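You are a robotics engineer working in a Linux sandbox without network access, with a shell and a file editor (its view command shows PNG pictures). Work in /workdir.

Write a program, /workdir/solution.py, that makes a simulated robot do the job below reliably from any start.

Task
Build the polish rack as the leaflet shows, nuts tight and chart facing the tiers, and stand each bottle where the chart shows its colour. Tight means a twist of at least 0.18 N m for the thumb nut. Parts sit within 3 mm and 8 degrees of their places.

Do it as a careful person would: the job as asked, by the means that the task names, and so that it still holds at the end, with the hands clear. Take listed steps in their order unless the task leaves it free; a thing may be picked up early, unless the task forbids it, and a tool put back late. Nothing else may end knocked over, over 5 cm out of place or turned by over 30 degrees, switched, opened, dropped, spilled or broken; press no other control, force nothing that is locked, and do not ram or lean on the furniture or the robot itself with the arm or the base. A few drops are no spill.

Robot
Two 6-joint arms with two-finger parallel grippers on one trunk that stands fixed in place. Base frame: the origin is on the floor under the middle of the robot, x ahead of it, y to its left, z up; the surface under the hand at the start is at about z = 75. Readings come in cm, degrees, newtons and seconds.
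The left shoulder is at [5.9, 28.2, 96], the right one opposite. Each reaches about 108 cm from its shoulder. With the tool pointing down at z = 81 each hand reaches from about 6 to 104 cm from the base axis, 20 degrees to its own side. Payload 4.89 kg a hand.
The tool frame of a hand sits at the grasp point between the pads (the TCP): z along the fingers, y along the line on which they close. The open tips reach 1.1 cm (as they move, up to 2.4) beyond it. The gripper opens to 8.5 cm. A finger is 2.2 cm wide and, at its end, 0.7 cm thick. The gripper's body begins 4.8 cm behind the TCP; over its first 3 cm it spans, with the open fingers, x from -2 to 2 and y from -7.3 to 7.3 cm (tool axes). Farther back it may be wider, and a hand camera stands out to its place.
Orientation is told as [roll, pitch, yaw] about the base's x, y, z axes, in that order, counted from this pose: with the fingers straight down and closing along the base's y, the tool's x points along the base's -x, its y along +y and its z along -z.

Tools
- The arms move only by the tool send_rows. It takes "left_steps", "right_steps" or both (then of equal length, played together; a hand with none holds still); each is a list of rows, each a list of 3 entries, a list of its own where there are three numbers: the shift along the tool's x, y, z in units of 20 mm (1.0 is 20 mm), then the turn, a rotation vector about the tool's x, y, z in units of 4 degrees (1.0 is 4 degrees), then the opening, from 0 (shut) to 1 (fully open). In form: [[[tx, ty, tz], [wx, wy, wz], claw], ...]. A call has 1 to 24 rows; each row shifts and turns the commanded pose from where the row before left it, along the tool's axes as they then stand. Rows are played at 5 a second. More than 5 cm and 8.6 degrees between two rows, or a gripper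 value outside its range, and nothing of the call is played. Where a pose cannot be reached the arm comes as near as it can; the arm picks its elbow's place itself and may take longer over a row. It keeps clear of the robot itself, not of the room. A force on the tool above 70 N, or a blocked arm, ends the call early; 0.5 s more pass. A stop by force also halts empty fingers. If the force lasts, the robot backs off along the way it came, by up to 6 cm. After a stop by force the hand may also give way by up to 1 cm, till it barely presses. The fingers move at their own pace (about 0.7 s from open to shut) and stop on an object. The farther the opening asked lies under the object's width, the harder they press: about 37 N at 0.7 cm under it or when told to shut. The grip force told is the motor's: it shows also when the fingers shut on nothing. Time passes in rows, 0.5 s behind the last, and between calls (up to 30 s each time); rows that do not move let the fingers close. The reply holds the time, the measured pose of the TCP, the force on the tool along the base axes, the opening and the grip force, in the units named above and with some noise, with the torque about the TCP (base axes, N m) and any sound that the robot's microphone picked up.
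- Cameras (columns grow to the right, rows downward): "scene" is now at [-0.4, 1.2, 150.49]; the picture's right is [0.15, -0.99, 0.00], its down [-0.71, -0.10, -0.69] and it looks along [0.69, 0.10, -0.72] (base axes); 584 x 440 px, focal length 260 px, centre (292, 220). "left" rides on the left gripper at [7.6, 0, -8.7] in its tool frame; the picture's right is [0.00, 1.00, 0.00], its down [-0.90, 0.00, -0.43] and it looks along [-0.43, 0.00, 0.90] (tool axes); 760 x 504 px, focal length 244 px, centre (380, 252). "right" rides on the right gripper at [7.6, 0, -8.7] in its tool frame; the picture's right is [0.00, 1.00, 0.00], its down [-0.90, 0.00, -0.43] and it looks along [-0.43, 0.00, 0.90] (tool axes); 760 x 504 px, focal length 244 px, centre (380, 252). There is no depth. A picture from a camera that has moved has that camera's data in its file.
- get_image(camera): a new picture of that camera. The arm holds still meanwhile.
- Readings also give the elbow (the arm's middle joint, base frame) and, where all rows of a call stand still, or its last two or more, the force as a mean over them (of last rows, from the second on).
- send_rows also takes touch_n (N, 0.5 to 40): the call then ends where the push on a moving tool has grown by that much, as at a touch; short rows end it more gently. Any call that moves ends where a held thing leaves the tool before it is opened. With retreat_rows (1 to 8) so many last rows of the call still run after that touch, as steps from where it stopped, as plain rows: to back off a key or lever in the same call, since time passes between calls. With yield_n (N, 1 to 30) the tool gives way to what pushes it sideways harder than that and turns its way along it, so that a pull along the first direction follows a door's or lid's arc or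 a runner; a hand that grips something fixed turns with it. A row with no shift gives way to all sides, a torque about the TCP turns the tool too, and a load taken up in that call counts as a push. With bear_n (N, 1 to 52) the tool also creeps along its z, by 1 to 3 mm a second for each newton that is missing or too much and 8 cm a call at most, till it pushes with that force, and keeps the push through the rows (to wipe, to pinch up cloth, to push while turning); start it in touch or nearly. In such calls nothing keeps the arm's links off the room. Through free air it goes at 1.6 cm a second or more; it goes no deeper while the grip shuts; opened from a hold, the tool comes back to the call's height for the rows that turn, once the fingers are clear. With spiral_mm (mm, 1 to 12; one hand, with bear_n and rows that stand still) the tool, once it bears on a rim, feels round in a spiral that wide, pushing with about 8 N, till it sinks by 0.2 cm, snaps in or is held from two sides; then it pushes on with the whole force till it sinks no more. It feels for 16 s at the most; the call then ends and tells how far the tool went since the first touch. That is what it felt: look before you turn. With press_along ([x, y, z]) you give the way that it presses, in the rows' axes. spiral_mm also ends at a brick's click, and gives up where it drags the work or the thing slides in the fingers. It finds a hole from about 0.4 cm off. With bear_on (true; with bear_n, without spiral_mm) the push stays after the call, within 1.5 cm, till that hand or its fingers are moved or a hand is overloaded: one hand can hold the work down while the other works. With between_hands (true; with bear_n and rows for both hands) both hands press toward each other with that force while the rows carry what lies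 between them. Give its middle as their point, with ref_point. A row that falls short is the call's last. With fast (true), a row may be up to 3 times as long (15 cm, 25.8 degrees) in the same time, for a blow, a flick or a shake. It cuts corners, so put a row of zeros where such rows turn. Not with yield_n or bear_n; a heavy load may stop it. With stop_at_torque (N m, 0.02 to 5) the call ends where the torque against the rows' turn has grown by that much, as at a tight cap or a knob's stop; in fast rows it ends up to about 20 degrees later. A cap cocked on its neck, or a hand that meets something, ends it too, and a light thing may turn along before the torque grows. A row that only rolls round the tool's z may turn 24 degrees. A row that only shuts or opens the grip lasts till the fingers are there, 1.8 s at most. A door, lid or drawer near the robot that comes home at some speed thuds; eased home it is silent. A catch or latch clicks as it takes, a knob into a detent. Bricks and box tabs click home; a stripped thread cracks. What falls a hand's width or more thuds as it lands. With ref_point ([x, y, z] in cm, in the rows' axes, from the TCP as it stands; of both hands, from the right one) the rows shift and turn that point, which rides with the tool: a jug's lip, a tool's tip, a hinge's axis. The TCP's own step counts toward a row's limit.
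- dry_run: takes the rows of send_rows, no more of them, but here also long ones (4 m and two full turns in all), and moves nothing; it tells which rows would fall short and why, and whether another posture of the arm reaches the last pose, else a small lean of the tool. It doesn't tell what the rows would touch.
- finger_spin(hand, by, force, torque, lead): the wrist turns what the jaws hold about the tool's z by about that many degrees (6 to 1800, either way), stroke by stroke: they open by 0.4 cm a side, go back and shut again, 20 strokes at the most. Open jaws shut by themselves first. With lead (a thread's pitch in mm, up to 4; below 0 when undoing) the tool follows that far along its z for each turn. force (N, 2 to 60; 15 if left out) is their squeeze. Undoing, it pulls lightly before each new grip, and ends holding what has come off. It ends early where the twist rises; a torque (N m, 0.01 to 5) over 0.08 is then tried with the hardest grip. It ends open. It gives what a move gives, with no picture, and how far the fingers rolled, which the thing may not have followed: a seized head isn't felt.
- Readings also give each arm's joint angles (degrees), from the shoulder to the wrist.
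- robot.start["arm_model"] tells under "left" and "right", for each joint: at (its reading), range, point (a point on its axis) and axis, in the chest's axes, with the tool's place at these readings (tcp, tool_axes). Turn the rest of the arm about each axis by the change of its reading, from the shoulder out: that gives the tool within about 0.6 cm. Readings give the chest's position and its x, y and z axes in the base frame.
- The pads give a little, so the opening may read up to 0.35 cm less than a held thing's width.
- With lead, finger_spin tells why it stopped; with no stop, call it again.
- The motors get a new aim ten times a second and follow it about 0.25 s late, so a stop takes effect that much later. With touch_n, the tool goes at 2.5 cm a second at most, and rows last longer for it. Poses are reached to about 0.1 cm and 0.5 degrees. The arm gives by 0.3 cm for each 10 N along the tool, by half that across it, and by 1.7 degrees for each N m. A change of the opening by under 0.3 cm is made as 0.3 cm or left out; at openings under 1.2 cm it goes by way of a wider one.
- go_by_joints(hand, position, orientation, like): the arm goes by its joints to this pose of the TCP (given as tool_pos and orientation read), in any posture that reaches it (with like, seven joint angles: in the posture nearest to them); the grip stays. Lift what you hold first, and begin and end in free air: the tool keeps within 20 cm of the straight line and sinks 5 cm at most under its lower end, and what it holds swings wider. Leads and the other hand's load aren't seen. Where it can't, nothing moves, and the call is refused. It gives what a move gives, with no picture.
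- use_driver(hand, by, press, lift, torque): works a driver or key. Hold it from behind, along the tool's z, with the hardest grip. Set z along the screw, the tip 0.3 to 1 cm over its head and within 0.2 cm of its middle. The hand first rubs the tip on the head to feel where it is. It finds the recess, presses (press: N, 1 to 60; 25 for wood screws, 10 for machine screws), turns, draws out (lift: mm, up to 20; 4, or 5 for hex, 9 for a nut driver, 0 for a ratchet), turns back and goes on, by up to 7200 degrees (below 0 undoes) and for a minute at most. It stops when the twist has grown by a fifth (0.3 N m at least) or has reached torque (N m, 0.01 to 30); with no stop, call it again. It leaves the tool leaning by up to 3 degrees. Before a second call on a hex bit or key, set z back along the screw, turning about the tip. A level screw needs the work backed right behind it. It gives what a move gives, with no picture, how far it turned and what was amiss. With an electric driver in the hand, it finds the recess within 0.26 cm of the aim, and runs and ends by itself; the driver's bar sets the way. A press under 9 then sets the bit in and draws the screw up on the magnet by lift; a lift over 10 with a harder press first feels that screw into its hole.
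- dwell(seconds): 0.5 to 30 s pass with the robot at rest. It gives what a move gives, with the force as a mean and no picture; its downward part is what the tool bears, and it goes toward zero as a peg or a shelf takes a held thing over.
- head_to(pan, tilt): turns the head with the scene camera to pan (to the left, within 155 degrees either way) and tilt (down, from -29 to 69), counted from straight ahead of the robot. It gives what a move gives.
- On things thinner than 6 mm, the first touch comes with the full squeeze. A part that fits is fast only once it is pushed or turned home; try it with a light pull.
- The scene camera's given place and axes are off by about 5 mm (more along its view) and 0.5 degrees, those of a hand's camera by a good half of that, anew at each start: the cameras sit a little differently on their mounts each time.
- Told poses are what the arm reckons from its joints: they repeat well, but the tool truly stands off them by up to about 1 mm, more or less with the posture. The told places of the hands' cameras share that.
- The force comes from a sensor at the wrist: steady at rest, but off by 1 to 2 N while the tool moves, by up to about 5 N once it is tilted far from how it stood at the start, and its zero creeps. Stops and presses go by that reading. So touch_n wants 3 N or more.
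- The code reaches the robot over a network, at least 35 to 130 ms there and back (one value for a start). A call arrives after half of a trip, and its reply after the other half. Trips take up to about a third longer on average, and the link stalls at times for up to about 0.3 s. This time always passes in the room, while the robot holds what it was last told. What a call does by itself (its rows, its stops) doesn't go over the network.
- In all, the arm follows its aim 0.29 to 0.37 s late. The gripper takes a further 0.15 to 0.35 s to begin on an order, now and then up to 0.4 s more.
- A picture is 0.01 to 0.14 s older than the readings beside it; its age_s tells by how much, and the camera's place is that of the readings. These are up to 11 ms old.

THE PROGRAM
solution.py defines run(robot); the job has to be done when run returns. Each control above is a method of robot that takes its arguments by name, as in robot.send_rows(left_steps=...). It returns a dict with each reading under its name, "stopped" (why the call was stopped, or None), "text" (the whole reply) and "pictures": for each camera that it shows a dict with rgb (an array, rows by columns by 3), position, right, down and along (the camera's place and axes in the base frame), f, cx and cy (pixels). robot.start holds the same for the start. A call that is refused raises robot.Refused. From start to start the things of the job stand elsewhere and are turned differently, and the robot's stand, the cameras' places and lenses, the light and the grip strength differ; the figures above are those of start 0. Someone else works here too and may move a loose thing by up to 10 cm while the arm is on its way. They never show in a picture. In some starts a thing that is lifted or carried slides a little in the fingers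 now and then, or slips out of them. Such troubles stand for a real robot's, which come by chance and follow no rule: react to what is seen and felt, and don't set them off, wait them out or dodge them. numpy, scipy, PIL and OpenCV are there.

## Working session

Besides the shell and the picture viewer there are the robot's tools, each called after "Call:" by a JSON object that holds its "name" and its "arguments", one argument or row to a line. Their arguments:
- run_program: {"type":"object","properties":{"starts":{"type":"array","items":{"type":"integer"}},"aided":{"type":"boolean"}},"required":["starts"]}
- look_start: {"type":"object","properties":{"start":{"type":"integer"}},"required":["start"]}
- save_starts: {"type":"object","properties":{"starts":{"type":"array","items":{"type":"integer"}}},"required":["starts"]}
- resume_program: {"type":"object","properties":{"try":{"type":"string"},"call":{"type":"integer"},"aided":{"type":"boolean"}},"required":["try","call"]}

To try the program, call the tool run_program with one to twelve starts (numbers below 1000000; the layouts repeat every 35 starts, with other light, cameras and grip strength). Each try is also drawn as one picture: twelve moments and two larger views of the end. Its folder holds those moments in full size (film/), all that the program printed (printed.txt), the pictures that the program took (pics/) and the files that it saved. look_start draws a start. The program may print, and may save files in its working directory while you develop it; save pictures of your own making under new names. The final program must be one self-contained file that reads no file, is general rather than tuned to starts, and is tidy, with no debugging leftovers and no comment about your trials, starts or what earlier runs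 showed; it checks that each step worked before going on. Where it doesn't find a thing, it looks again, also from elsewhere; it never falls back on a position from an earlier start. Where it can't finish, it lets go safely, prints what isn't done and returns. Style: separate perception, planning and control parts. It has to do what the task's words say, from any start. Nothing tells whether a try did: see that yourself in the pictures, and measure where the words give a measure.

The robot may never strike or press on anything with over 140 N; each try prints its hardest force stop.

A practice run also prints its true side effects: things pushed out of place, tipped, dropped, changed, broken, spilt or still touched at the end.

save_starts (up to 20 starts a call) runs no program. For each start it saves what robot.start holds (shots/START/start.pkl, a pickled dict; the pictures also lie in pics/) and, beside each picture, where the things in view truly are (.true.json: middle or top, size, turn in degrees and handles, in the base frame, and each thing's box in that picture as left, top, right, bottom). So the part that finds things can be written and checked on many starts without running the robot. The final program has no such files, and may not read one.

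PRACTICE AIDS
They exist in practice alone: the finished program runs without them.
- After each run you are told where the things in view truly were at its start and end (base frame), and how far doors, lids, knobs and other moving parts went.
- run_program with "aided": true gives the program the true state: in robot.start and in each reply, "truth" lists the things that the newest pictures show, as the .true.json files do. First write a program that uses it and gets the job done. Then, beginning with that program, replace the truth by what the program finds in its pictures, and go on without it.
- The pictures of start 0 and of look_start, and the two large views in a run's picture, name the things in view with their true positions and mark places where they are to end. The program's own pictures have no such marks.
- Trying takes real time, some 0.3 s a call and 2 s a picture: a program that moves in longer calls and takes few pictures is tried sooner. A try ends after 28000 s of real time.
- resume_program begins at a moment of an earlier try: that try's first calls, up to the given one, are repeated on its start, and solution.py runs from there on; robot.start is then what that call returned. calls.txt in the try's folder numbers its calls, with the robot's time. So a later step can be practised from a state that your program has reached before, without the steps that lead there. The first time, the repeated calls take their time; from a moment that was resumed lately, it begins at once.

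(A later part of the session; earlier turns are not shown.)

```bash
cd /workdir && cat tmp/fake.py && cat tmp/fk.sh && cat dev/elog.py
```

```text
exec(open('/workdir/devlib.py').read())
import types
SH={s.name:s for s in (BASE,SIDE,TIER,CHART,NUT,BOTTLE,*FIXTURES)}
class Fake:
    class Refused(Exception): pass
    def __init__(s,n):
        s.start=pickle.load(open(f'/workdir/shots/{n}/start.pkl','rb')); s.t=0; s.calls=0; s.pics=0; s.width=None; s.strokes=0; s.tw=0
        s.arms={k:Arm(Link(s),k) for k in ('left','right')}; s.P={k:a.pose for k,a in s.arms.items()}; s.J={k:a.joints for k,a in s.arms.items()}; s.O={'left':8.5,'right':8.5}
    def get_image(s,camera): s.pics+=1; s.t+=0.1; return {'pictures':{camera:None}}
    def send_rows(s,**kw):
        k='left' if 'left_steps' in kw else 'right'; rows=kw[k+'_steps']; assert 1<=len(rows)<=24; s.calls+=1; stopped=None; s.t+=0.6
        for t,w,o in rows:
            t=np.array(t)*2; w=np.array(w)*4
            assert np.linalg.norm(t)<=5 and (np.linalg.norm(w)<=8.6 or (np.abs(w[:2]).max()<1e-3 and abs(w[2])<=24 and np.abs(t[:2]).max()<1e-3)),(t,w)
            assert 0<=o<=1
            s.P[k]=s.P[k]@pose_from_step(np.r_[t,np.radians(w)]); j=s.arms[k].kinematics.solve(s.P[k],s.J[k])
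            if j is None: print('  IK FAIL',k,s.P[k][:3,3])
            else: s.J[k]=j
            s.t+=max(0.2,np.linalg.norm(t)/2.5*('touch_n' in kw))+0.6*(abs(o*8.5-s.O[k])>0.01 and not t.any() and np.abs(w).max()<1e-3); s.O[k]=o*8.5
        if 'stop_at_torque' in kw:
            s.strokes+=1; s.tw=0
            if s.strokes%26==0: stopped='torque'; s.tw=1e-9
        elif s.tw and len(rows)==2: s.tw+=0.08
        R=(s.P[k]@POINTING_DOWN)[:3,:3]; ja=np.array(s.start[k+'_joint angles'],float); ja[s.arms[k].kinematics.moving]=s.J[k]
        return {'stopped':stopped,k+'_tool_pos':s.P[k][:3,3],k+'_orientation':Rotation.from_matrix(R).as_euler('xyz',degrees=True),k+'_joint angles':ja,k+'_gripper_width':max(s.O[k],s.width or 0),k+'_ft_torque':[0,0,s.tw]}
Arm.view_of=lambda self,p: types.SimpleNamespace(tool=self.pose,hide=lambda p:0)
Scene.confirm=lambda *a:True; Scene.unseen=lambda *a,**k:[]; Scene.track_rack=lambda *a:True
def fit_held(item,*a): item.support=1
sighting=lambda *a:1
_pd=Job.put_down
def put_down(self,arm,pose):
    l=arm.load; print(f'  {arm.side[0]}:{l.item} {tilt_of(l.origin):.0f}>{tilt_of(pose):.0f}@{pose[0,3]:.0f},{pose[1,3]:.0f} l{tilt_of(pose@l.grasp.tool@POINTING_DOWN):.0f}'); _pd(self,arm,pose)
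Job.put_down=put_down
_take=Arm.take
def take(self,item,grasp): self.link.robot.width=grasp.width; _take(self,item,grasp)
Arm.take=take
_plan=Job.plan
def plan(self,item,goals,gap):
    t=time.time(); r=_plan(self,item,goals,gap); obs=self.scene.without(item)
    if r:
        a,T=r; o=[]
        for p in (T.start,T.goal):
            tool=p@T.grasp.tool; y,l=yaw_and_lean(tool); o.append(f'yaw {y:.0f} lean {np.degrees(np.linalg.norm(l)):.0f} gap {stance_gap([tool],T.grasp.opening,obs):.1f}')
        if VERB or gap.gap<0: print(f'  {item} tilt {tilt_of(item.pose):.0f} {"ASIDE " if len(goals)>1 else ""}{a.side} c={T.grasp.cost:.1f} w={T.grasp.width:.1f}',o,f'{time.time()-t:.1f}s')
    elif VERB: print(f'  {item} NO PLAN gap {gap} goals {len(goals)} {time.time()-t:.1f}s')
    return r
Job.plan=plan
VERB='-v' in sys.argv
_travel=Arm.travel
def travel(self,goal,obs,opening=None):
    try: _travel(self,goal,obs,opening)
    except Setback:
        f=lambda p:(p[:3,3].round(1).tolist(),round(yaw_and_lean(p)[0]),np.degrees(yaw_and_lean(p)[1]).round().tolist())
        obs=[i for i in obs if not self.load or i is not self.load.item]
        print('  TRAVEL',sys._getframe(1).f_code.co_name,f(self.aim),f(goal),self.joints.round().tolist(),joints_at(self.kinematics,self.joints,self.aim,goal,obs)); raise Unfinished('x')
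Arm.travel=travel
for n in [int(a) for a in sys.argv[1:] if a!='-v'] or SURV:
    def survey(self):
        self.scene.items=[Item(SH[a],p,c) for a,p,c in pickle.load(open(f'/workdir/tmp/scene{n}.pkl','rb'))]; self.scene.items+=holders_of(self.scene.of_shape(SIDE))
        for arm in self.arms:
            self.clear_for(arm); assert len(self.look_around(arm,self.scene.base.place,self.SURVEY_LOOKOUTS))==6
        self.face_rack(); self.steps=leaflet_steps([CN[:3],CN[3:6],CN[6:]])
    Job.survey=survey
    print('layout',n); t0=time.time(); f=Fake(n); run(f); print(f'  robot {f.t:.0f}s calls {f.calls} pics {f.pics} cpu {time.time()-t0:.0f}s',flush=True)
#!/bin/bash
cd /workdir; A=(); B=(); i=0; for n in "$@"; do if (( i++ % 2 )); then B+=($n); else A+=($n); fi; done
timeout 560 python3 tmp/fake.py ${A[@]} > tmp/a.txt 2>&1 & 
: > tmp/b.txt; [ ${#B[@]} -gt 0 ] && timeout 560 python3 tmp/fake.py ${B[@]} > tmp/b.txt 2>&1; wait
cat tmp/a.txt tmp/b.txt | grep -v '^Not done' | sed 's/The rack is built and all bottles stand in their places./OK/; s/lean /l/g; s/yaw /y/g; s/gap /g/g; s/ bottle//; s/calls.*cpu//; s/robot//; s/layout /L/' | tr -d "'" | cut -c1-200 | awk '{printf "%s%s", (/^L[0-9]/ ? "\n" : " |"), $0}' | sed 's/  */ /g'


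# ---- development only: logging
def _wrap(cls, name, before=None, after=None):
    import time as _t
    holder = globals() if cls is None else None
    f = holder[name] if cls is None else getattr(cls, name)
    def g(*a, **k):
        if before:
            try: m = before(*a, **k); m and note(f'>{name}', m)
            except Exception as e: note('logerr', name, repr(e))
        t0 = _t.process_time()
        try: r = f(*a, **k)
        except (Setback, Unfinished) as e:
            if not getattr(e, 'logged', 0): note(f'!!{name}', e); e.logged = 1
            raise
        if after:
            try: m = after(r, *a, **k); dt = _t.process_time() - t0; m and note(f' {name}', m, f'cpu{dt:.0f}' if dt > 2 else '')
            except Exception as e: note('logerr', name, repr(e))
        return r
    if cls is None: holder[name] = g
    else: setattr(cls, name, g)
def _F(a): return f"F{a.reading('ft_force').round(1).tolist()} M{a.reading('ft_torque').round(2).tolist()} o{a.opening:.2f}"
def _plan(r, job, item, goals, gap):
    if not r: return f'{item} NO PLAN gap {gap} goals {len(goals)}'
    a, T = r; o = []
    for p in (T.start, T.goal):
        tool = p @ T.grasp.tool; y, l = yaw_and_lean(tool)
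        o.append(f'yaw {y:.0f} lean {np.degrees(np.linalg.norm(l)):.0f} gap {stance_gap([tool], T.grasp.opening, job.scene.without(item)):.1f}')
    return f'{show(item)} {"ASIDE " if len(goals) > 1 else ""}{a.side} c={T.grasp.cost:.1f} w={T.grasp.width:.1f} {o}'
def _dump(job):
    import pickle
    _dump.n = getattr(_dump, 'n', [])
    _dump.n.append(dict(call=note.count(), items=[(i.shape.name, i.pose, i.colour, i.seat) for i in job.scene.items],
                        mounts=[(a.mount.error, a.mount.table_tone) for a in job.arms], steps=[(s.name, s.shape.name, s.seat, s.colour) for s in job.steps]))
    pickle.dump(_dump.n, open('states.pkl', 'wb'))
_wrap(Job, 'survey', after=lambda r, j: '\n    '.join([str([sp(a.mount.error) for a in j.arms]), *map(show, j.scene.items)]))
_wrap(Job, 'attempt', before=lambda j, s, *a, **k: (_dump(j), f'===== {s.name}')[1])
_wrap(Job, 'plan', after=_plan)
_wrap(Job, 'search', before=lambda j, c, *a, **k: str(np.round(c, 1)), after=lambda r, *a, **k: str(r))
_wrap(Job, 'lose', before=lambda j, i: show(i))
_wrap(Job, 'recover', before=lambda j: '.')
_wrap(Job, 'inspect', before=lambda j: (_dump(j), '.')[1], after=lambda r, j: str([s.name for s in j.open_steps()]))
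_wrap(Job, 'measure_load', after=lambda r, j, a, v: f'slip {sp(a.load.grasp.tool @ a.load.hold)} s={a.load.item.support:.2f} {_F(a)}')
_wrap(Arm, 'take', after=lambda r, a, i, g: _F(a))
_wrap(Arm, 'lower_to', after=lambda r, a, p, *x, **k: f'h={a.height_over(p):.2f} {_F(a)}')
_wrap(Arm, 'press_down', after=lambda r, a, *x, **k: f'{x} {k} z={a.load.item.place[2]:.2f} {_F(a)}')
_wrap(Arm, 'insert', after=lambda r, a, s, *x: f'{r} off {sp(inverse(s) @ a.load.item.pose)}')
_wrap(Arm, 'start_nut', after=lambda r, a, s: f'{r} off {sp(inverse(s) @ a.load.item.pose)}')
_wrap(Arm, 'tighten', after=lambda r, a, *x: f'{r:.3f} z={a.pose[2, 3]:.2f} {_F(a)}')
_wrap(Arm, 'follow', after=lambda r, a, *x, **k: r and f'STOP {r[:70]} {_F(a)}')
_wrap(Scene, 'confirm', before=lambda s, i, v: (setattr(i, 'was', i.pose), None)[1], after=lambda r, s, i, v: f'{r} {show(i)} moved {sp(inverse(i.was) @ i.pose)}')
_wrap(Scene, 'track_rack', before=lambda s, v: (setattr(s, 'was', s.base.pose), None)[1], after=lambda r, s, v: f'{r} {sp(inverse(s.was) @ s.base.pose)}')
_wrap(Scene, 'find_lacking', after=lambda r, s, *a, **k: f'{r} lacking {[(h.name, s.lacking(h)) for h in (TIER, CHART, SIDE, BOTTLE, NUT) if s.lacking(h)]}')
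_wrap(None, 'sighting', after=lambda r, i, *a: r is not None and (r < 0.45 or sys._getframe(2).f_code.co_name == 'check_built') and f'{i} {r:.2f}')
import sys
```

```bash
cd /workdir && cat dev/p7_job.py
```

```text
# =============================================================================
# The job
# =============================================================================

@dataclass(eq=False)
class Step:
    """A part to be built in, with its seat in the base's axes."""
    name: str
    shape: Shape
    seat: np.ndarray
    colour: str = ""


def is_seated(item, seat):
    turned = angle_between(item.pose[:3, 2], seat[:3, 2])
    if item.shape not in (NUT, BOTTLE):
        turned = min(turn_between(item.pose, pose) for pose in like_poses(item.shape, seat))
    return distance(item.pose, seat) < 0.3 and turned < 6


def leaflet_steps(colours):
    """The leaflet's steps in their order; the colours are the chart's, in rows from the bottom."""
    tier_places = [np.array([x, 0, z + 0.1]) for x, z in zip(PEG_XS, STEP_HEIGHTS)]
    chart_place = np.array([STUD_X, 0, STEP_HEIGHTS[-1] + 0.1])
    ends = {"right": -HALF_SPAN, "left": HALF_SPAN}
    steps = [Step(f"{end} side", SIDE, shift(0, y, 0.05)) for end, y in ends.items()]
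    steps += [Step(f"{row} tier", TIER, shift(*place)) for row, place in zip(("bottom", "middle", "top"), tier_places)]
    steps += [Step("chart", CHART, shift(*chart_place))]
    steps += [Step(f"{end} nut", NUT, shift(*chart_place + (0, y, BAR_HEIGHT))) for end, y in reversed(ends.items())]
    steps += [Step(f"{colour} bottle", BOTTLE, shift(*place + (0, y, TIER_HEIGHT - SOCKET_DEPTH)), colour)
              for place, row in zip(tier_places[::-1], colours[::-1]) for y, colour in zip(SOCKET_YS[::-1], row[::-1])]
    return steps


class Job:
    """Surveys the table, works through the leaflet and checks the result."""

    ATTEMPTS = 8
    GAPS = (0.2, -0.3)
    WORK_CENTRE = (62.0, 4.0)
    TABLE_TOP = Area((78, 4), 22, 55)
    # Lookouts are (x, y, height, yaw) about a centre, for the left arm; the right arm's are their mirror images.
    FIRST_LOOKOUTS = [[(2, 24, 33, 0)], [(14, 22, 34, 0), (-6, 30, 33, -60)], [(4, 46, 36, 0), (-10, 22, 36, 0)]]
    SURVEY_LOOKOUTS = [(0, 8, 27, 90), (0, 4, 27, -90), (0, 22, 27, -90), (0, 40, 29, -90), (2, 36, 29, 0), (-4, 20, 27, 0)]
    NEAR_LOOKOUTS = [[(0, -9, 25, 0), (0, 9, 25, 0), (11, 0, 25, 0)],
                     [(-8, 0, 27, -80), (6, -8, 24, 70), (-8, 12, 27, 0)]]
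    WIDE_LOOKOUTS = [(-8, 12, 34, 0), (-8, 34, 34, 0), (-8, 56, 34, 0), (14, 56, 34, 0), (14, 34, 34, 0), (14, 10, 36, 0)]

    def __init__(self, robot):
        self.link = Link(robot)
        self.left, self.right = self.arms = Arm(self.link, "left"), Arm(self.link, "right")
        self.scene = Scene()
        self.steps = []
        self.tried = []
        self.last_loss = np.array(self.WORK_CENTRE)

    # ---- looking

    def look_from(self, arm, poses, opening=None):
        """The views from those of the poses that the arm can get to."""
        obstacles, views = self.scene.without(arm.load and arm.load.item), []
        for pose in poses:
            pose = lifted_clear(pose, arm.opening, obstacles, arm.load_points, gap=3.0)
            if arm.route_to(pose, obstacles, opening):
                arm.travel(pose, obstacles, opening)
                views.append(arm.look())
                if arm.load:
                    views[-1].hide(arm.load.item.points)
        return views

    def look_around(self, arm, centre, places):
        return self.look_from(arm, lookouts(centre, places, arm.side))

    def survey(self):
        """Finds the base, tunes the cameras on it, finds all other things and reads the chart."""
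        scene = self.scene
        views = [arm.view_of(self.link.readings["pictures"][arm.side]) for arm in self.arms]
        for places in self.FIRST_LOOKOUTS:
            views += [view for arm in self.arms for view in self.look_around(arm, self.WORK_CENTRE, places)]
            balance_colours(views, self.TABLE_TOP)
            scene.items = find_parts(BASE, RESTS[BASE], 1, views, Area(self.WORK_CENTRE, 26, 34), [])
            if scene.items:
                break
        else:
            raise Setback("the base is not to be found")
        for arm in self.arms:
            self.clear_for(arm)
            views += self.look_around(arm, scene.base.place, self.SURVEY_LOOKOUTS)
        area = Area(scene.base.place, 26, 54)
        balance_colours(views, self.TABLE_TOP)
        for shapes in ((TIER, CHART), (TIER, CHART, SIDE, BOTTLE, NUT)):
            for arm in self.arms:
                calibrate(arm.mount, views, scene.base, scene.without(scene.base))
            for item in scene.items:
                refine(item, views, scene.items)
            scene.find_lacking(views, area, shapes)
        fixtures = [find_tray(scene.of_shape(TIER), views), find_tray(scene.of_shape(BOTTLE), views),
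                    find_leaflet([view for view in views if view.mount is self.right.mount])]
        scene.items += [*filter(None, fixtures), *holders_of(scene.of_shape(SIDE))]
        self.face_rack()
        self.steps = leaflet_steps(self.chart_colours(views))

    def face_rack(self):
        """The base fits either way round; the tiers are to face the robot, or else the bottles."""
        base = self.scene.base
        if base.pose[:3, 0] @ heading(45) < 0:
            base.pose = base.pose @ turn(Z, 180)
        base.seat = np.eye(4)

    def chart_colours(self, views):
        for reach in (7, 12, 4):
            chart = self.locate(CHART)
            colours = read_chart(chart, views, self.scene.items)
            if colours:
                return colours
            yaws = yaw_of(chart.pose) + np.array([0, 180])
            views = self.look_from(self.arm_near(chart.place), [tool_pose(chart.place + 20 * Z - reach * heading(yaw), yaw) for yaw in yaws])
            refine(chart, views, self.scene.items)
            face_print(chart, views, self.scene.items)
        raise Setback("the chart cannot be read")

    def search(self, centre, is_found, arm=None):
        """Looks around the centre and then over the whole table, till the views show what is sought."""
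        arm, views = arm or self.arm_near(centre), []
        for places, reach in zip(self.NEAR_LOOKOUTS, (18, 28)):
            views += self.look_around(arm, centre, places)
            if views and is_found(views, Area(centre, reach, reach)):
                return True
        centre = self.scene.base.place
        for arm in [arm] if arm.load else self.arms:
            self.clear_for(arm)
            views += self.look_around(arm, centre, self.WIDE_LOOKOUTS)
        return is_found(views, Area(centre, 34, 70))

    def locate(self, shape, colour=""):
        """The loose part of this kind that is nearest to the rack; it is searched for where none is known."""
        def is_found(views, area):
            self.scene.forget_unseen(views)
            self.scene.find_lacking(views, area)
            return bool(self.scene.loose(shape, colour))

        if not self.scene.loose(shape, colour) and not self.search(self.last_loss, is_found):
            raise Unfinished(f"the {Item(shape, np.eye(4), colour)} is not to be found")
        return min(self.scene.loose(shape, colour), key=lambda item: distance(item.pose, self.scene.base.pose))

    def find_rack(self, arm):
        if not self.search(self.scene.base.place, self.scene.find_rack, arm):
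            raise Unfinished("the rack is not to be found")

    def lose(self, item):
        self.scene.items.remove(item)
        self.last_loss = item.middle

    # ---- sharing the room between the arms

    def park(self, arm):
        x, y, _ = self.scene.base.place
        rest = tool_pose((x - 10, y + (46 if arm is self.left else -46), TABLE_Z + 34), 0)
        if distance(arm.aim, rest) > 2:
            arm.travel(rest, self.scene.items)

    def clear_for(self, arm):
        self.park(self.right if arm is self.left else self.left)

    def arms_by_nearness(self, place):
        return self.arms if place[1] > self.scene.base.place[1] else self.arms[::-1]

    def arm_near(self, place):
        arm = self.arms_by_nearness(place)[0]
        self.clear_for(arm)
        return arm

    # ---- moving one part

    def plan(self, item, goals, limits):
        """An arm and a transfer that bring the item to one of the goals; None if there is none."""
        for arm in self.arms_by_nearness(item.middle):
            transfer = plan_transfer(arm, item, goals, self.scene.without(item), limits, self.tried)
            if transfer:
                return arm, transfer
        return None

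    def pick(self, arm, item, transfer):
        """Looks at the item from close by and takes it; at the first tries, with all the checks."""
        scene, grasp, wary = self.scene, transfer.grasp, len(self.tried) < 2
        item.pose = transfer.start
        self.tried.append(grasp)
        self.clear_for(arm)
        views = self.look_from(arm, [item.pose @ grasp.tool @ shift(-2, 4, -12)], grasp.opening)
        near = lifted_clear(item.pose @ grasp.tool @ shift(z=-STANDOFF), grasp.opening, scene.items)
        arm.travel(near, scene.items, grasp.opening)
        views.append(arm.look())
        if not scene.confirm(item, views):
            self.lose(item)
            raise Setback(f"the {item} is not where it was")
        if wary:
            self.check_neighbours(arm, item, views)
        tool = item.pose @ grasp.tool
        arm.travel(raised(tool, arm.aim[2, 3] - tool[2, 3]), scene.items)
        arm.take(item, grasp)
        if wary:
            self.check_lift(arm)

    def check_neighbours(self, arm, item, views):
        """Finds the things near the item again if they are not in their places."""
        moved = [other for other in self.scene.unseen(views) if distance(other.pose, item.pose) < 20]
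        for other in moved:
            self.lose(other)
        if moved:
            self.search(self.last_loss, self.scene.find_lacking, arm)
            raise Setback(f"the {moved[0]} is not where it was")

    def check_lift(self, arm):
        """Looks whether the load has come up with the hand; if it has stayed behind, it is put back."""
        item, origin = arm.load.item, arm.load.origin
        seen = Item(item.shape, item.pose)
        fit_held(seen, arm.look(), self.scene.without(item))
        if item.middle[2] - seen.middle[2] > 0.9:
            arm.sink(LIFT + 0.2)
            arm.let_go()
            item.pose = origin
            raise Setback(f"the {item} has slid in the fingers")

    def measure_load(self, arm, view):
        load = arm.load
        load.item.pose = view.tool @ load.first_hold
        fit_held(load.item, view, self.scene.items)
        if load.item.support < 0.25:
            raise Setback(f"the {load.item} does not sit in the fingers as it should")
        load.hold = inverse(view.tool) @ load.item.pose

    def hover(self, arm, pose, entry):
        """Holds the load over a pose and looks at it."""
        obstacles = self.scene.without(arm.load.item)
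        tool = raised(pose, max(HOVER, entry + 2.3)) @ inverse(arm.load.hold)
        arm.travel(lifted_clear(tool, arm.opening, obstacles, arm.load_points, gap=0.2), obstacles)
        view = arm.look()
        self.measure_load(arm, view)
        return view

    def line_up(self, arm, seat):
        """Measures the load and the rack from just over the seat; returns where the seat then is."""
        scene = self.scene
        for _ in range(3):
            before = scene.base.pose @ seat
            if not scene.track_rack([self.hover(arm, before, JOINTS[arm.load.item.shape].entry)]):
                self.find_rack(arm)
            elif distance(before, scene.base.pose @ seat) < 0.8:
                goal = scene.base.pose @ seat
                if stance_gap([goal @ inverse(arm.load.hold)], arm.opening, scene.without(arm.load.item)) < -0.2:
                    raise Setback(f"the {arm.load.item} has slid too far in the fingers")
                return goal
        raise Setback("the rack is not where it was")

    def fit_in(self, arm, seat):
        """Puts the held part into its seat and lets go."""
        item = arm.load.item
        joint = JOINTS[item.shape]
        for spiral in (3, 5, 7):
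            goal = self.line_up(arm, seat)
            if not arm.insert(goal, joint, spiral):
                view = arm.look()
                self.measure_load(arm, view)
                if not self.scene.track_rack([view]) or not is_seated(item, self.scene.base.pose @ seat):
                    arm.rise(joint.entry + 1.5, spacing=0.7)
                    continue
            arm.let_go()
            return
        raise Setback(f"the {item} does not go into its place")

    def screw_on(self, arm, seat):
        """Starts the held nut on its stud, turns it down and tightens it."""
        nut, grasp = arm.load.item, arm.load.grasp
        for _ in range(3):
            goal = self.line_up(arm, seat @ turn(Z, NUT_SWING)) @ turn(Z, -NUT_SWING)
            if arm.start_nut(goal):
                arm.load = None
                arm.screw_down(level_pose(nut.place, yaw_of(goal)), grasp)
                return
            arm.rise(2, spacing=0.7)
        raise Setback("the nut does not go on its stud")

    def screw_further(self, nut, seat):
        """Goes on with a nut that is on its stud already; returns the arm that did it."""
        scene, grasp = self.scene, GRASPS[NUT][0]
        for arm in self.arms_by_nearness(nut.place):
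            stance = best_stance(arm, NUT, like_poses(NUT, nut.pose), grasp, scene.without(nut), Limits(swing=NUT_SWING))
            if stance:
                self.clear_for(arm)
                arm.travel(raised(stance.pose @ grasp.tool, STANDOFF), scene.items, grasp.opening)
                if not scene.track_rack([arm.look()]):
                    self.find_rack(arm)
                    raise Setback("the rack is not where it was")
                middle = level_pose((*(scene.base.pose @ seat)[:2, 3], nut.place[2]), yaw_of(stance.pose))
                arm.move(middle @ grasp.tool, spacing=1.0, touch_n=5)
                arm.screw_down(middle, grasp)
                return arm
        raise Unfinished("the nut is out of reach")

    def put_down(self, arm, pose):
        """Stands the held part on a tray or the table, or a side in its holder, and lets go."""
        item = arm.load.item
        self.hover(arm, pose, 0.0)
        if item.shape is SIDE:
            rests = arm.insert(pose, JOINTS[SIDE], spiral=5)
        else:
            rests = arm.lower_to(pose, 0.4, beyond=1.4) and arm.height_over(pose) < 0.7
        if not rests:
            arm.rise(3)
            raise Setback(f"the {item} does not come to rest where it should")
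        arm.let_go()
        item.pose = pose

    def spare_places(self, item, rest=UPRIGHT):
        """Free places on the trays, the nearest tray first."""
        trays = sorted(self.scene.of_shape(TRAY), key=lambda tray: distance(tray.pose, item.pose))
        others = self.scene.without(item)
        return [spot for tray in trays if item.shape is not SIDE for spot in free_spots(item.shape, rest, tray, others)]

    def set_aside(self, item, spots, gap):
        """Puts the item on one of the spots; returns whether there is a way to do so."""
        planned = self.plan(item, spots, Limits(gap))
        if planned:
            arm, transfer = planned
            self.pick(arm, item, transfer)
            self.put_down(arm, transfer.goal)
            self.tried.clear()
        return bool(planned)

    def hand_on(self, item, spots, goals, limits):
        """Puts the item on a spot from which it can be brought to one of the goals; returns whether there is a way."""
        obstacles, onward = self.scene.without(item), replace(limits, gap=0.4)
        if not self.plan(item, spots, Limits(limits.gap)):
            return False
        return any(self.set_aside(item, [spot], limits.gap) for spot in spots
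                   if any(plan_transfer(arm, Item(item.shape, spot), goals, obstacles, onward) for arm in self.arms))

    def move_away(self, bottle, gap):
        """Stands a bottle on a free spot, or at least lays it there; returns whether there is a way to do so."""
        spots = self.spare_places(bottle)
        return (self.set_aside(bottle, [spot for spot in spots if distance(spot, bottle.pose) > 4], gap)
                or tilt_of(bottle.pose) > 30 and self.hand_on(bottle, self.spare_places(bottle, LYING), spots, Limits(gap)))

    def make_room(self, item, gap):
        """Moves a bottle that crowds the item; returns whether there is one that can be moved."""
        gaps = {other: gap_to(other, item.points) for other in self.scene.without(item)
                if other.shape is BOTTLE and other.seat is None}
        return any(self.move_away(bottle, gap) for bottle in sorted(gaps, key=gaps.get) if gaps[bottle] < 5)

    def prepare(self, item, goal, limits):
        """Does something toward an item that cannot be brought to its goal as it lies; returns whether there is a way."""
        spots = self.spare_places(item)
        if self.hand_on(item, spots, [goal], limits):
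            return True
        if item.shape is BOTTLE and tilt_of(item.pose) > 30:
            if self.hand_on(item, self.spare_places(item, LYING), spots, Limits(limits.gap)):
                return True
        return self.make_room(item, limits.gap)

    def attempt(self, step):
        """One go at a step; it may end with no more than having made room."""
        scene = self.scene
        for nut in scene.loose(NUT) if step.shape is NUT else ():
            if distance(nut.pose, scene.base.pose @ step.seat) < NUT_ON_STUD - 0.3:
                self.check_built(self.screw_further(nut, step.seat), nut, step)
                return
        item = self.locate(step.shape, step.colour)
        for bottle in scene.on_base():
            if any(self.move_away(bottle, gap) for gap in self.GAPS):
                return
        goal = scene.base.pose @ step.seat
        if is_seated(item, goal):
            scene.build_in(item, step.seat)
            return
        for gap in self.GAPS:
            limits = Limits(gap, lean=40 if step.shape is CHART else 30, swing=NUT_SWING * (step.shape is NUT))
            planned = not is_fallen(item) and self.plan(item, [goal], limits)
            if planned:
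                break
            if self.prepare(item, goal, limits):
                return
        else:
            self.lose(item)
            raise Setback(f"there is no way to take the {item}")
        arm, transfer = planned
        seat = inverse(scene.base.pose) @ transfer.goal
        self.pick(arm, item, transfer)
        if step.shape is NUT:
            self.screw_on(arm, seat)
        else:
            self.fit_in(arm, seat)
        self.check_built(arm, item, step)

    def check_built(self, arm, item, step):
        """Looks whether the item that the arm has let go of sits in its seat."""
        scene = self.scene
        item.pose = scene.base.pose @ step.seat
        views = [arm.look()]
        scene.track_rack(views)
        item.pose = scene.base.pose @ step.seat
        if (sighting(item, views[0], scene.items, leeway=0.27) or 0) < 0.45:
            views += self.look_around(arm, item.place, self.NEAR_LOOKOUTS[0])
            scene.track_rack(views)
            if not scene.confirm(item, views):
                self.lose(item)
                raise Setback(f"the {item} has not stayed in its place")
            if not is_seated(item, scene.base.pose @ step.seat):
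                raise Setback(f"the {item} does not sit in its place")
        scene.build_in(item, step.seat)

    def put_back(self, arm):
        """Puts the load down where it came from or on a free spot; failing that, it is lowered till it rests."""
        item, origin = arm.load.item, arm.load.origin
        spots = self.spare_places(item)
        for spot in spots + [origin] if is_fallen(Item(item.shape, origin)) else [origin] + spots:
            with contextlib.suppress(Setback):
                if arm.holds:
                    self.put_down(arm, spot)
        with contextlib.suppress(Setback):
            if arm.holds:
                arm.sink(lowest_z(item) - TABLE_Z)

    def recover(self):
        """Leaves the hands empty after a setback."""
        for arm in self.arms:
            if arm.holds:
                self.put_back(arm)
            if arm.load:
                self.lose(arm.load.item)
                arm.let_go(rise=3)

    # ---- the whole

    def open_steps(self):
        return [step for step in self.steps if not any(item.seat is step.seat for item in self.scene.items)]

    def carry_out(self, step):
        self.tried.clear()
        for _ in range(self.ATTEMPTS):
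            try:
                self.attempt(step)
            except Setback as setback:
                print(f"{step.name}: {setback}")
                self.recover()
            if step not in self.open_steps():
                return
        if step.shape is not BOTTLE:
            raise Unfinished(f"the {step.name} could not be put in its place")

    def inspect(self):
        """Looks at the finished rack from its front; what does not show in its seat counts as not built in."""
        scene = self.scene
        base, arm = scene.base, self.arm_near(scene.base.place)
        views = self.look_from(arm, [base.pose @ shift(-3, y, 28) @ POINTING_DOWN for y in (-7, 7)])
        if not scene.track_rack(views):
            self.find_rack(arm)
        for item in scene.unseen(views, built=True):
            self.lose(item)

    def work(self):
        self.survey()
        for _ in range(3):
            for step in self.open_steps():
                self.carry_out(step)
            self.inspect()
            if not self.open_steps():
                return

    def withdraw(self):
        self.recover()
        for arm in self.arms if self.scene.of_shape(BASE) else ():
            self.park(arm)


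def run(robot):
    job = Job(robot)
    for stage in (job.work, job.withdraw):
        try:
            stage()
        except (Setback, Unfinished) as reason:
            print(f"Stopped: {reason}.")
    left_open = [step.name for step in job.open_steps()] if job.steps else ["the whole job"]
    print("Not done: " + ", ".join(left_open) if left_open else "The rack is built and all bottles stand in their places.")
```

```bash
cd /workdir && cat dev/p6_control.py dev/tape.py
```

```text
# =============================================================================
# Control
# =============================================================================

class Setback(Exception):
    """A step did not come out as meant; it may be tried again."""


class Unfinished(Exception):
    """The job cannot go on."""


# Twists in N m. A weak grip slips on the nut before the wanted twist; then the least one has to be felt.
WANTED_TWIST, LEAST_TWIST = 0.27, 0.215


class Link:
    """The robot with its newest readings."""

    def __init__(self, robot):
        self.robot = robot
        self.readings = dict(robot.start)

    def call(self, name, **arguments):
        try:
            reply = getattr(self.robot, name)(**arguments)
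        except self.robot.Refused as refusal:
            raise Setback(f"the robot refused {name}: {refusal}") from refusal
        self.readings.update(reply)
        return reply


@dataclass(frozen=True)
class Joint:
    """The heights over its seat at which a part meets its partner and has surely entered, and the push (N) it needs."""
    entry: float
    entered: float
    push: float = 0.0


JOINTS = {SIDE: Joint(TONGUE_DEPTH, 0.7, 20), TIER: Joint(PEG_HEIGHT, 0.9, 20), CHART: Joint(2.1, 1.6, 15),
          NUT: Joint(NUT_ON_STUD, 0.85), BOTTLE: Joint(SOCKET_DEPTH, 0.4)}


@dataclass
class Load:
    """A held part: the pose from which it was taken, and its pose in the tool's axes, then and now."""
    item: Item
    grasp: Grasp
    origin: np.ndarray
    first_hold: np.ndarray
    hold: np.ndarray


class Arm:
    """One arm with its gripper and camera."""

    MOST_ROWS = 24
    MOST_STROKES = 40
    SQUEEZE = 1.5

    def __init__(self, link, side):
        self.link, self.side = link, side
        chest = pose_from_axes(link.readings["chest position"], *link.readings["chest axes"])
        self.kinematics = Kinematics(link.readings["arm_model"][side], chest)
        self.mount = Mount()
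        self.aim = self.pose
        self.asked_opening = min(self.opening, FULL_OPENING)
        self.load = None

    def reading(self, name):
        return np.array(self.link.readings[f"{self.side}_{name}"], float)

    @property
    def pose(self):
        pose = shift(*self.reading("tool_pos"))
        pose[:3, :3] = Rotation.from_euler("xyz", self.reading("orientation"), degrees=True).as_matrix()
        return pose @ POINTING_DOWN

    @property
    def joints(self):
        return self.reading("joint angles")[self.kinematics.moving]

    @property
    def opening(self):
        return float(self.reading("gripper_width"))

    @property
    def twist(self):
        return float(self.reading("ft_torque")[2])

    @property
    def holds(self):
        return self.load is not None and -0.42 < self.opening - self.load.grasp.width < 1.5

    @property
    def load_points(self):
        return self.load and transform(self.load.hold, surface_points(self.load.item.shape))

    def look(self):
        return self.view_of(self.link.call("get_image", camera=self.side)["pictures"][self.side])

    def view_of(self, picture):
        return View(picture, self.mount, self.pose, self.opening)

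    def follow(self, path, openings=None, **options):
        """Plays the path, with one opening or one for each pose; returns why it was stopped, or None."""
        openings = np.broadcast_to(self.asked_opening if openings is None else openings, len(path))
        for first in range(0, len(path), self.MOST_ROWS):
            part, asked = path[first:first + self.MOST_ROWS], openings[first:first + self.MOST_ROWS].clip(0, FULL_OPENING)
            steps = [step_between(before, after) for before, after in zip([self.aim, *part], part)]
            rows = [[(step[:3] / 2).round(6).tolist(), (np.degrees(step[3:]) / 4).round(6).tolist(), float(share)]
                    for step, share in zip(steps, asked / FULL_OPENING)]
            stopped = self.link.call("send_rows", **{f"{self.side}_steps": rows}, **options)["stopped"]
            self.asked_opening = float(asked[-1])
            if not stopped and not options and (distance(self.pose, part[-1]) > 0.8 or turn_between(self.pose, part[-1]) > 4):
                stopped = "it fell short"
            self.track_aim(part[-1], trusted=not stopped and "bear_n" not in options)
            if self.load:
                self.load.item.pose = self.pose @ self.load.hold
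                if not self.holds:
                    raise Setback(f"the {self.load.item} has slipped out of the fingers")
            if stopped:
                return stopped
        return None

    def track_aim(self, expected, trusted):
        """Keeps track of the commanded pose, about which the measured one scatters."""
        near = distance(expected, self.pose) < 0.25 and turn_between(expected, self.pose) < 1.0
        share = 0.2 if trusted and near else 1.0
        self.aim = expected @ pose_from_step(share * step_between(expected, self.pose))

    def move(self, goal, spacing=4.0, **options):
        return self.follow(line_between(self.aim, goal, spacing=spacing), **options)

    def rise(self, height, spacing=2.0):
        return self.move(raised(self.aim, height), spacing)

    def route_to(self, goal, obstacles, opening=None):
        obstacles = [item for item in obstacles if not self.load or item is not self.load.item]
        widest = min(max(self.opening, opening or 0), FULL_OPENING)
        if joints_at(self.kinematics, self.joints, self.aim, goal, obstacles) is None:
            return None
        return plan_route(self.kinematics, self.joints, self.aim, goal, widest, obstacles, self.load_points)

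    def travel(self, goal, obstacles, opening=None):
        """Goes to the goal on a route that keeps clear of the obstacles."""
        route = self.route_to(goal, obstacles, opening)
        if route is None:
            raise Setback(f"the {self.side} hand has no clear way")
        openings = [self.asked_opening] * len(route.up) + [opening or self.asked_opening] * len(route.onward)
        stopped = self.follow(route.up + route.onward, openings)
        if stopped:
            raise Setback(f"the {self.side} hand did not arrive: {stopped}")
        if opening and abs(self.opening - opening) > 0.3:
            self.set_opening(opening)

    def set_opening(self, opening):
        self.follow([self.aim], opening)

    def press_down(self, force, rows, **options):
        self.follow([self.aim] * rows, bear_n=force, press_along=(-Z @ self.aim[:3, :3]).tolist(), **options)

    def take(self, item, grasp):
        """Goes straight down to the item, grips it and lifts it a little."""
        tool, above = item.pose @ grasp.tool, self.aim
        self.move(tool, spacing=1.0, touch_n=5)
        x, _, z, _, pitch, _ = step_between(tool, self.pose)
        if np.hypot(x, z) > 0.6:
            self.move(above, spacing=2.0)
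            raise Setback(f"the fingers met something on their way to the {item}")
        self.set_opening(grasp.width - self.SQUEEZE)
        if not -0.42 < self.opening - grasp.width < 0.3:
            self.set_opening(grasp.opening)
            self.move(above, spacing=2.0)
            raise Setback(f"the fingers did not shut on the {item}")
        hold = inverse(grasp.tool @ pose_from_step([x, 0, z, 0, pitch, 0]))
        self.load = Load(item, grasp, item.pose, hold, hold)
        self.rise(LIFT, spacing=0.7)

    def height_over(self, pose):
        """How far the held part is above a pose."""
        return float(self.load.item.place[2] - pose[2, 3])

    def lower_to(self, pose, entry, beyond=0.15):
        """Brings the held part over the pose, above its entry, and lowers it; returns whether it has touched."""
        tool = pose @ inverse(self.load.hold)
        above, near = raised(tool, entry + 2.0), raised(tool, entry + 0.4)
        self.move(above, spacing=1.0)
        path = line_between(self.aim, near, spacing=0.5) + line_between(near, raised(tool, -beyond), spacing=0.25)
        return bool(self.follow(path, touch_n=4))

    def insert(self, seat, joint, spiral):
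        """Lowers the held part into its seat and pushes it home; returns whether it has entered."""
        self.lower_to(seat, joint.entry)
        if self.height_over(seat) > joint.entered:
            self.press_down(max(joint.push, 8), 3, spiral_mm=spiral)
        for force in (joint.push, 1.5 * joint.push) if joint.push else ():
            self.press_down(force, 6)
            if not 0.25 < self.height_over(seat) < joint.entered:
                break
        return self.height_over(seat) < joint.entered

    def let_go(self, rise=STANDOFF):
        opening = max(self.load.grasp.opening, self.opening + 0.8)
        self.load = None
        self.set_opening(opening)
        self.rise(rise)

    def sink(self, depth):
        """Goes down till the hand or its load rests on something, by so much at the most."""
        self.move(raised(self.aim, -depth), spacing=0.3, touch_n=4)

    def start_nut(self, seat):
        """Sets the held nut on its stud and turns it to and fro till it drops on; returns whether it did."""
        self.lower_to(seat @ turn(Z, NUT_SWING), NUT_ON_STUD, beyond=-0.3)
        for direction in (-1, 1, -1):
            nut = self.aim @ self.load.hold
            self.follow([nut @ turn(Z, direction * angle) @ inverse(self.load.hold)
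                         for angle in np.linspace(0, 2 * NUT_SWING, 13)[1:]], bear_n=4)
            if self.height_over(seat) < JOINTS[NUT].entered:
                return True
        return False

    def regrip(self, pose, width, squeeze):
        """Opens the fingers, rolls to the pose and shuts them again."""
        swing = step_between(self.aim, pose)[5]
        count = int(abs(np.degrees(swing)) // 23) + 1
        path = [self.aim @ pose_from_step([0, 0, 0, 0, 0, swing * share]) for share in np.arange(count + 1) / count]
        self.follow([*path, *line_between(path[-1], pose), pose], [width + 0.8] * (len(path) + 1) + [width - squeeze])

    def screw_down(self, nut, grasp):
        """Turns the nut that is at this pose down and tight, and comes away from it."""
        try:
            self.turn_strokes(nut @ grasp.tool, grasp.width)
        finally:
            self.set_opening(grasp.opening)
            self.rise(HOVER + 1.0)

    def turn_strokes(self, middle, width):
        """Turns a nut stroke by stroke, swinging about the middle pose, till it is tight."""
        idle_twists, twists = [], []
        for _ in range(self.MOST_STROKES):
            start = middle @ turn(Z, -NUT_SWING)
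            self.regrip(start, width, 0.4)
            if abs(self.opening - width) > 0.35:
                raise Setback("the nut is not between the fingers")
            idle_twists.append(self.twist)
            stroke = [self.aim @ turn(Z, angle) @ shift(z=THREAD_PITCH * angle / 360)
                      for angle in np.linspace(0, 2 * NUT_SWING, 10)[1:]]
            if not self.follow(stroke, stop_at_torque=0.1):
                middle = middle @ shift(z=THREAD_PITCH * 2 * NUT_SWING / 360)
                continue
            self.regrip(start, width, width)
            twists.append(self.tighten(float(np.median(idle_twists))))
            if max(twists) >= WANTED_TWIST or max(twists) >= LEAST_TWIST and len(twists) > 1:
                return
        raise Setback("the nut does not come tight")

    def tighten(self, idle_twist):
        """Turns the gripped nut on in small steps till it is tight or the swing is used up; returns the most twist felt."""
        twists, turned = [0.0], 0.0
        while max(twists) < WANTED_TWIST and turned < 2 * NUT_SWING - 6:
            step = 3.0 if twists[-1] > 0.08 else 5.0
            turned += step
            self.follow([self.aim @ turn(Z, step)] * 2)
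            twists.append(self.twist - idle_twist)
        return max(twists)




# ---- development only: record replies for offline replay
_run = run
def run(robot):
    import pickle, traceback
    tape = []
    def strip(reply):
        r = dict(reply)
        r['pictures'] = {c: {k: (v if k != 'rgb' else int(np.asarray(v, np.int64).sum())) for k, v in p.items()} for c, p in reply.get('pictures', {}).items()}
        return r
    class Rec:
        start = robot.start
        Refused = robot.Refused
        def __getattr__(self, name):
            def f(**kw):
                try: r = getattr(robot, name)(**kw)
                except robot.Refused as e:
                    tape.append((name, kw, str(e))); raise
                tape.append((name, kw, strip(r))); return r
            return f
    tape.append(('start', {}, strip(robot.start)))
    log = open('log.txt', 'w')
    import builtins
    def note(*a):
        t = next((r['time'] for _, _, r in tape[::-1] if isinstance(r, dict) and 'time' in r), 0)
        builtins.print(f'[{len(tape)-1} {t:.0f}s]', *a, file=log, flush=True)
    note.count = lambda: len(tape) - 1
    globals()['note'] = note
    try: _run(Rec())
    except Exception: note(traceback.format_exc()); print(traceback.format_exc()[-600:])
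    finally: pickle.dump(tape, open('tape.pkl', 'wb'))
def show(it):
    e=Rotation.from_matrix(it.pose[:3,:3]).as_euler('xyz',degrees=True)
    return f"{it.shape.name}{' '+it.colour if it.colour else ''} {it.place.round(2).tolist()} {e.round(2).tolist()} s={it.support:.2f}"
def sp(T): return (step_between(np.eye(4),T)*[1,1,1,57.3,57.3,57.3]).round(2).tolist()
```

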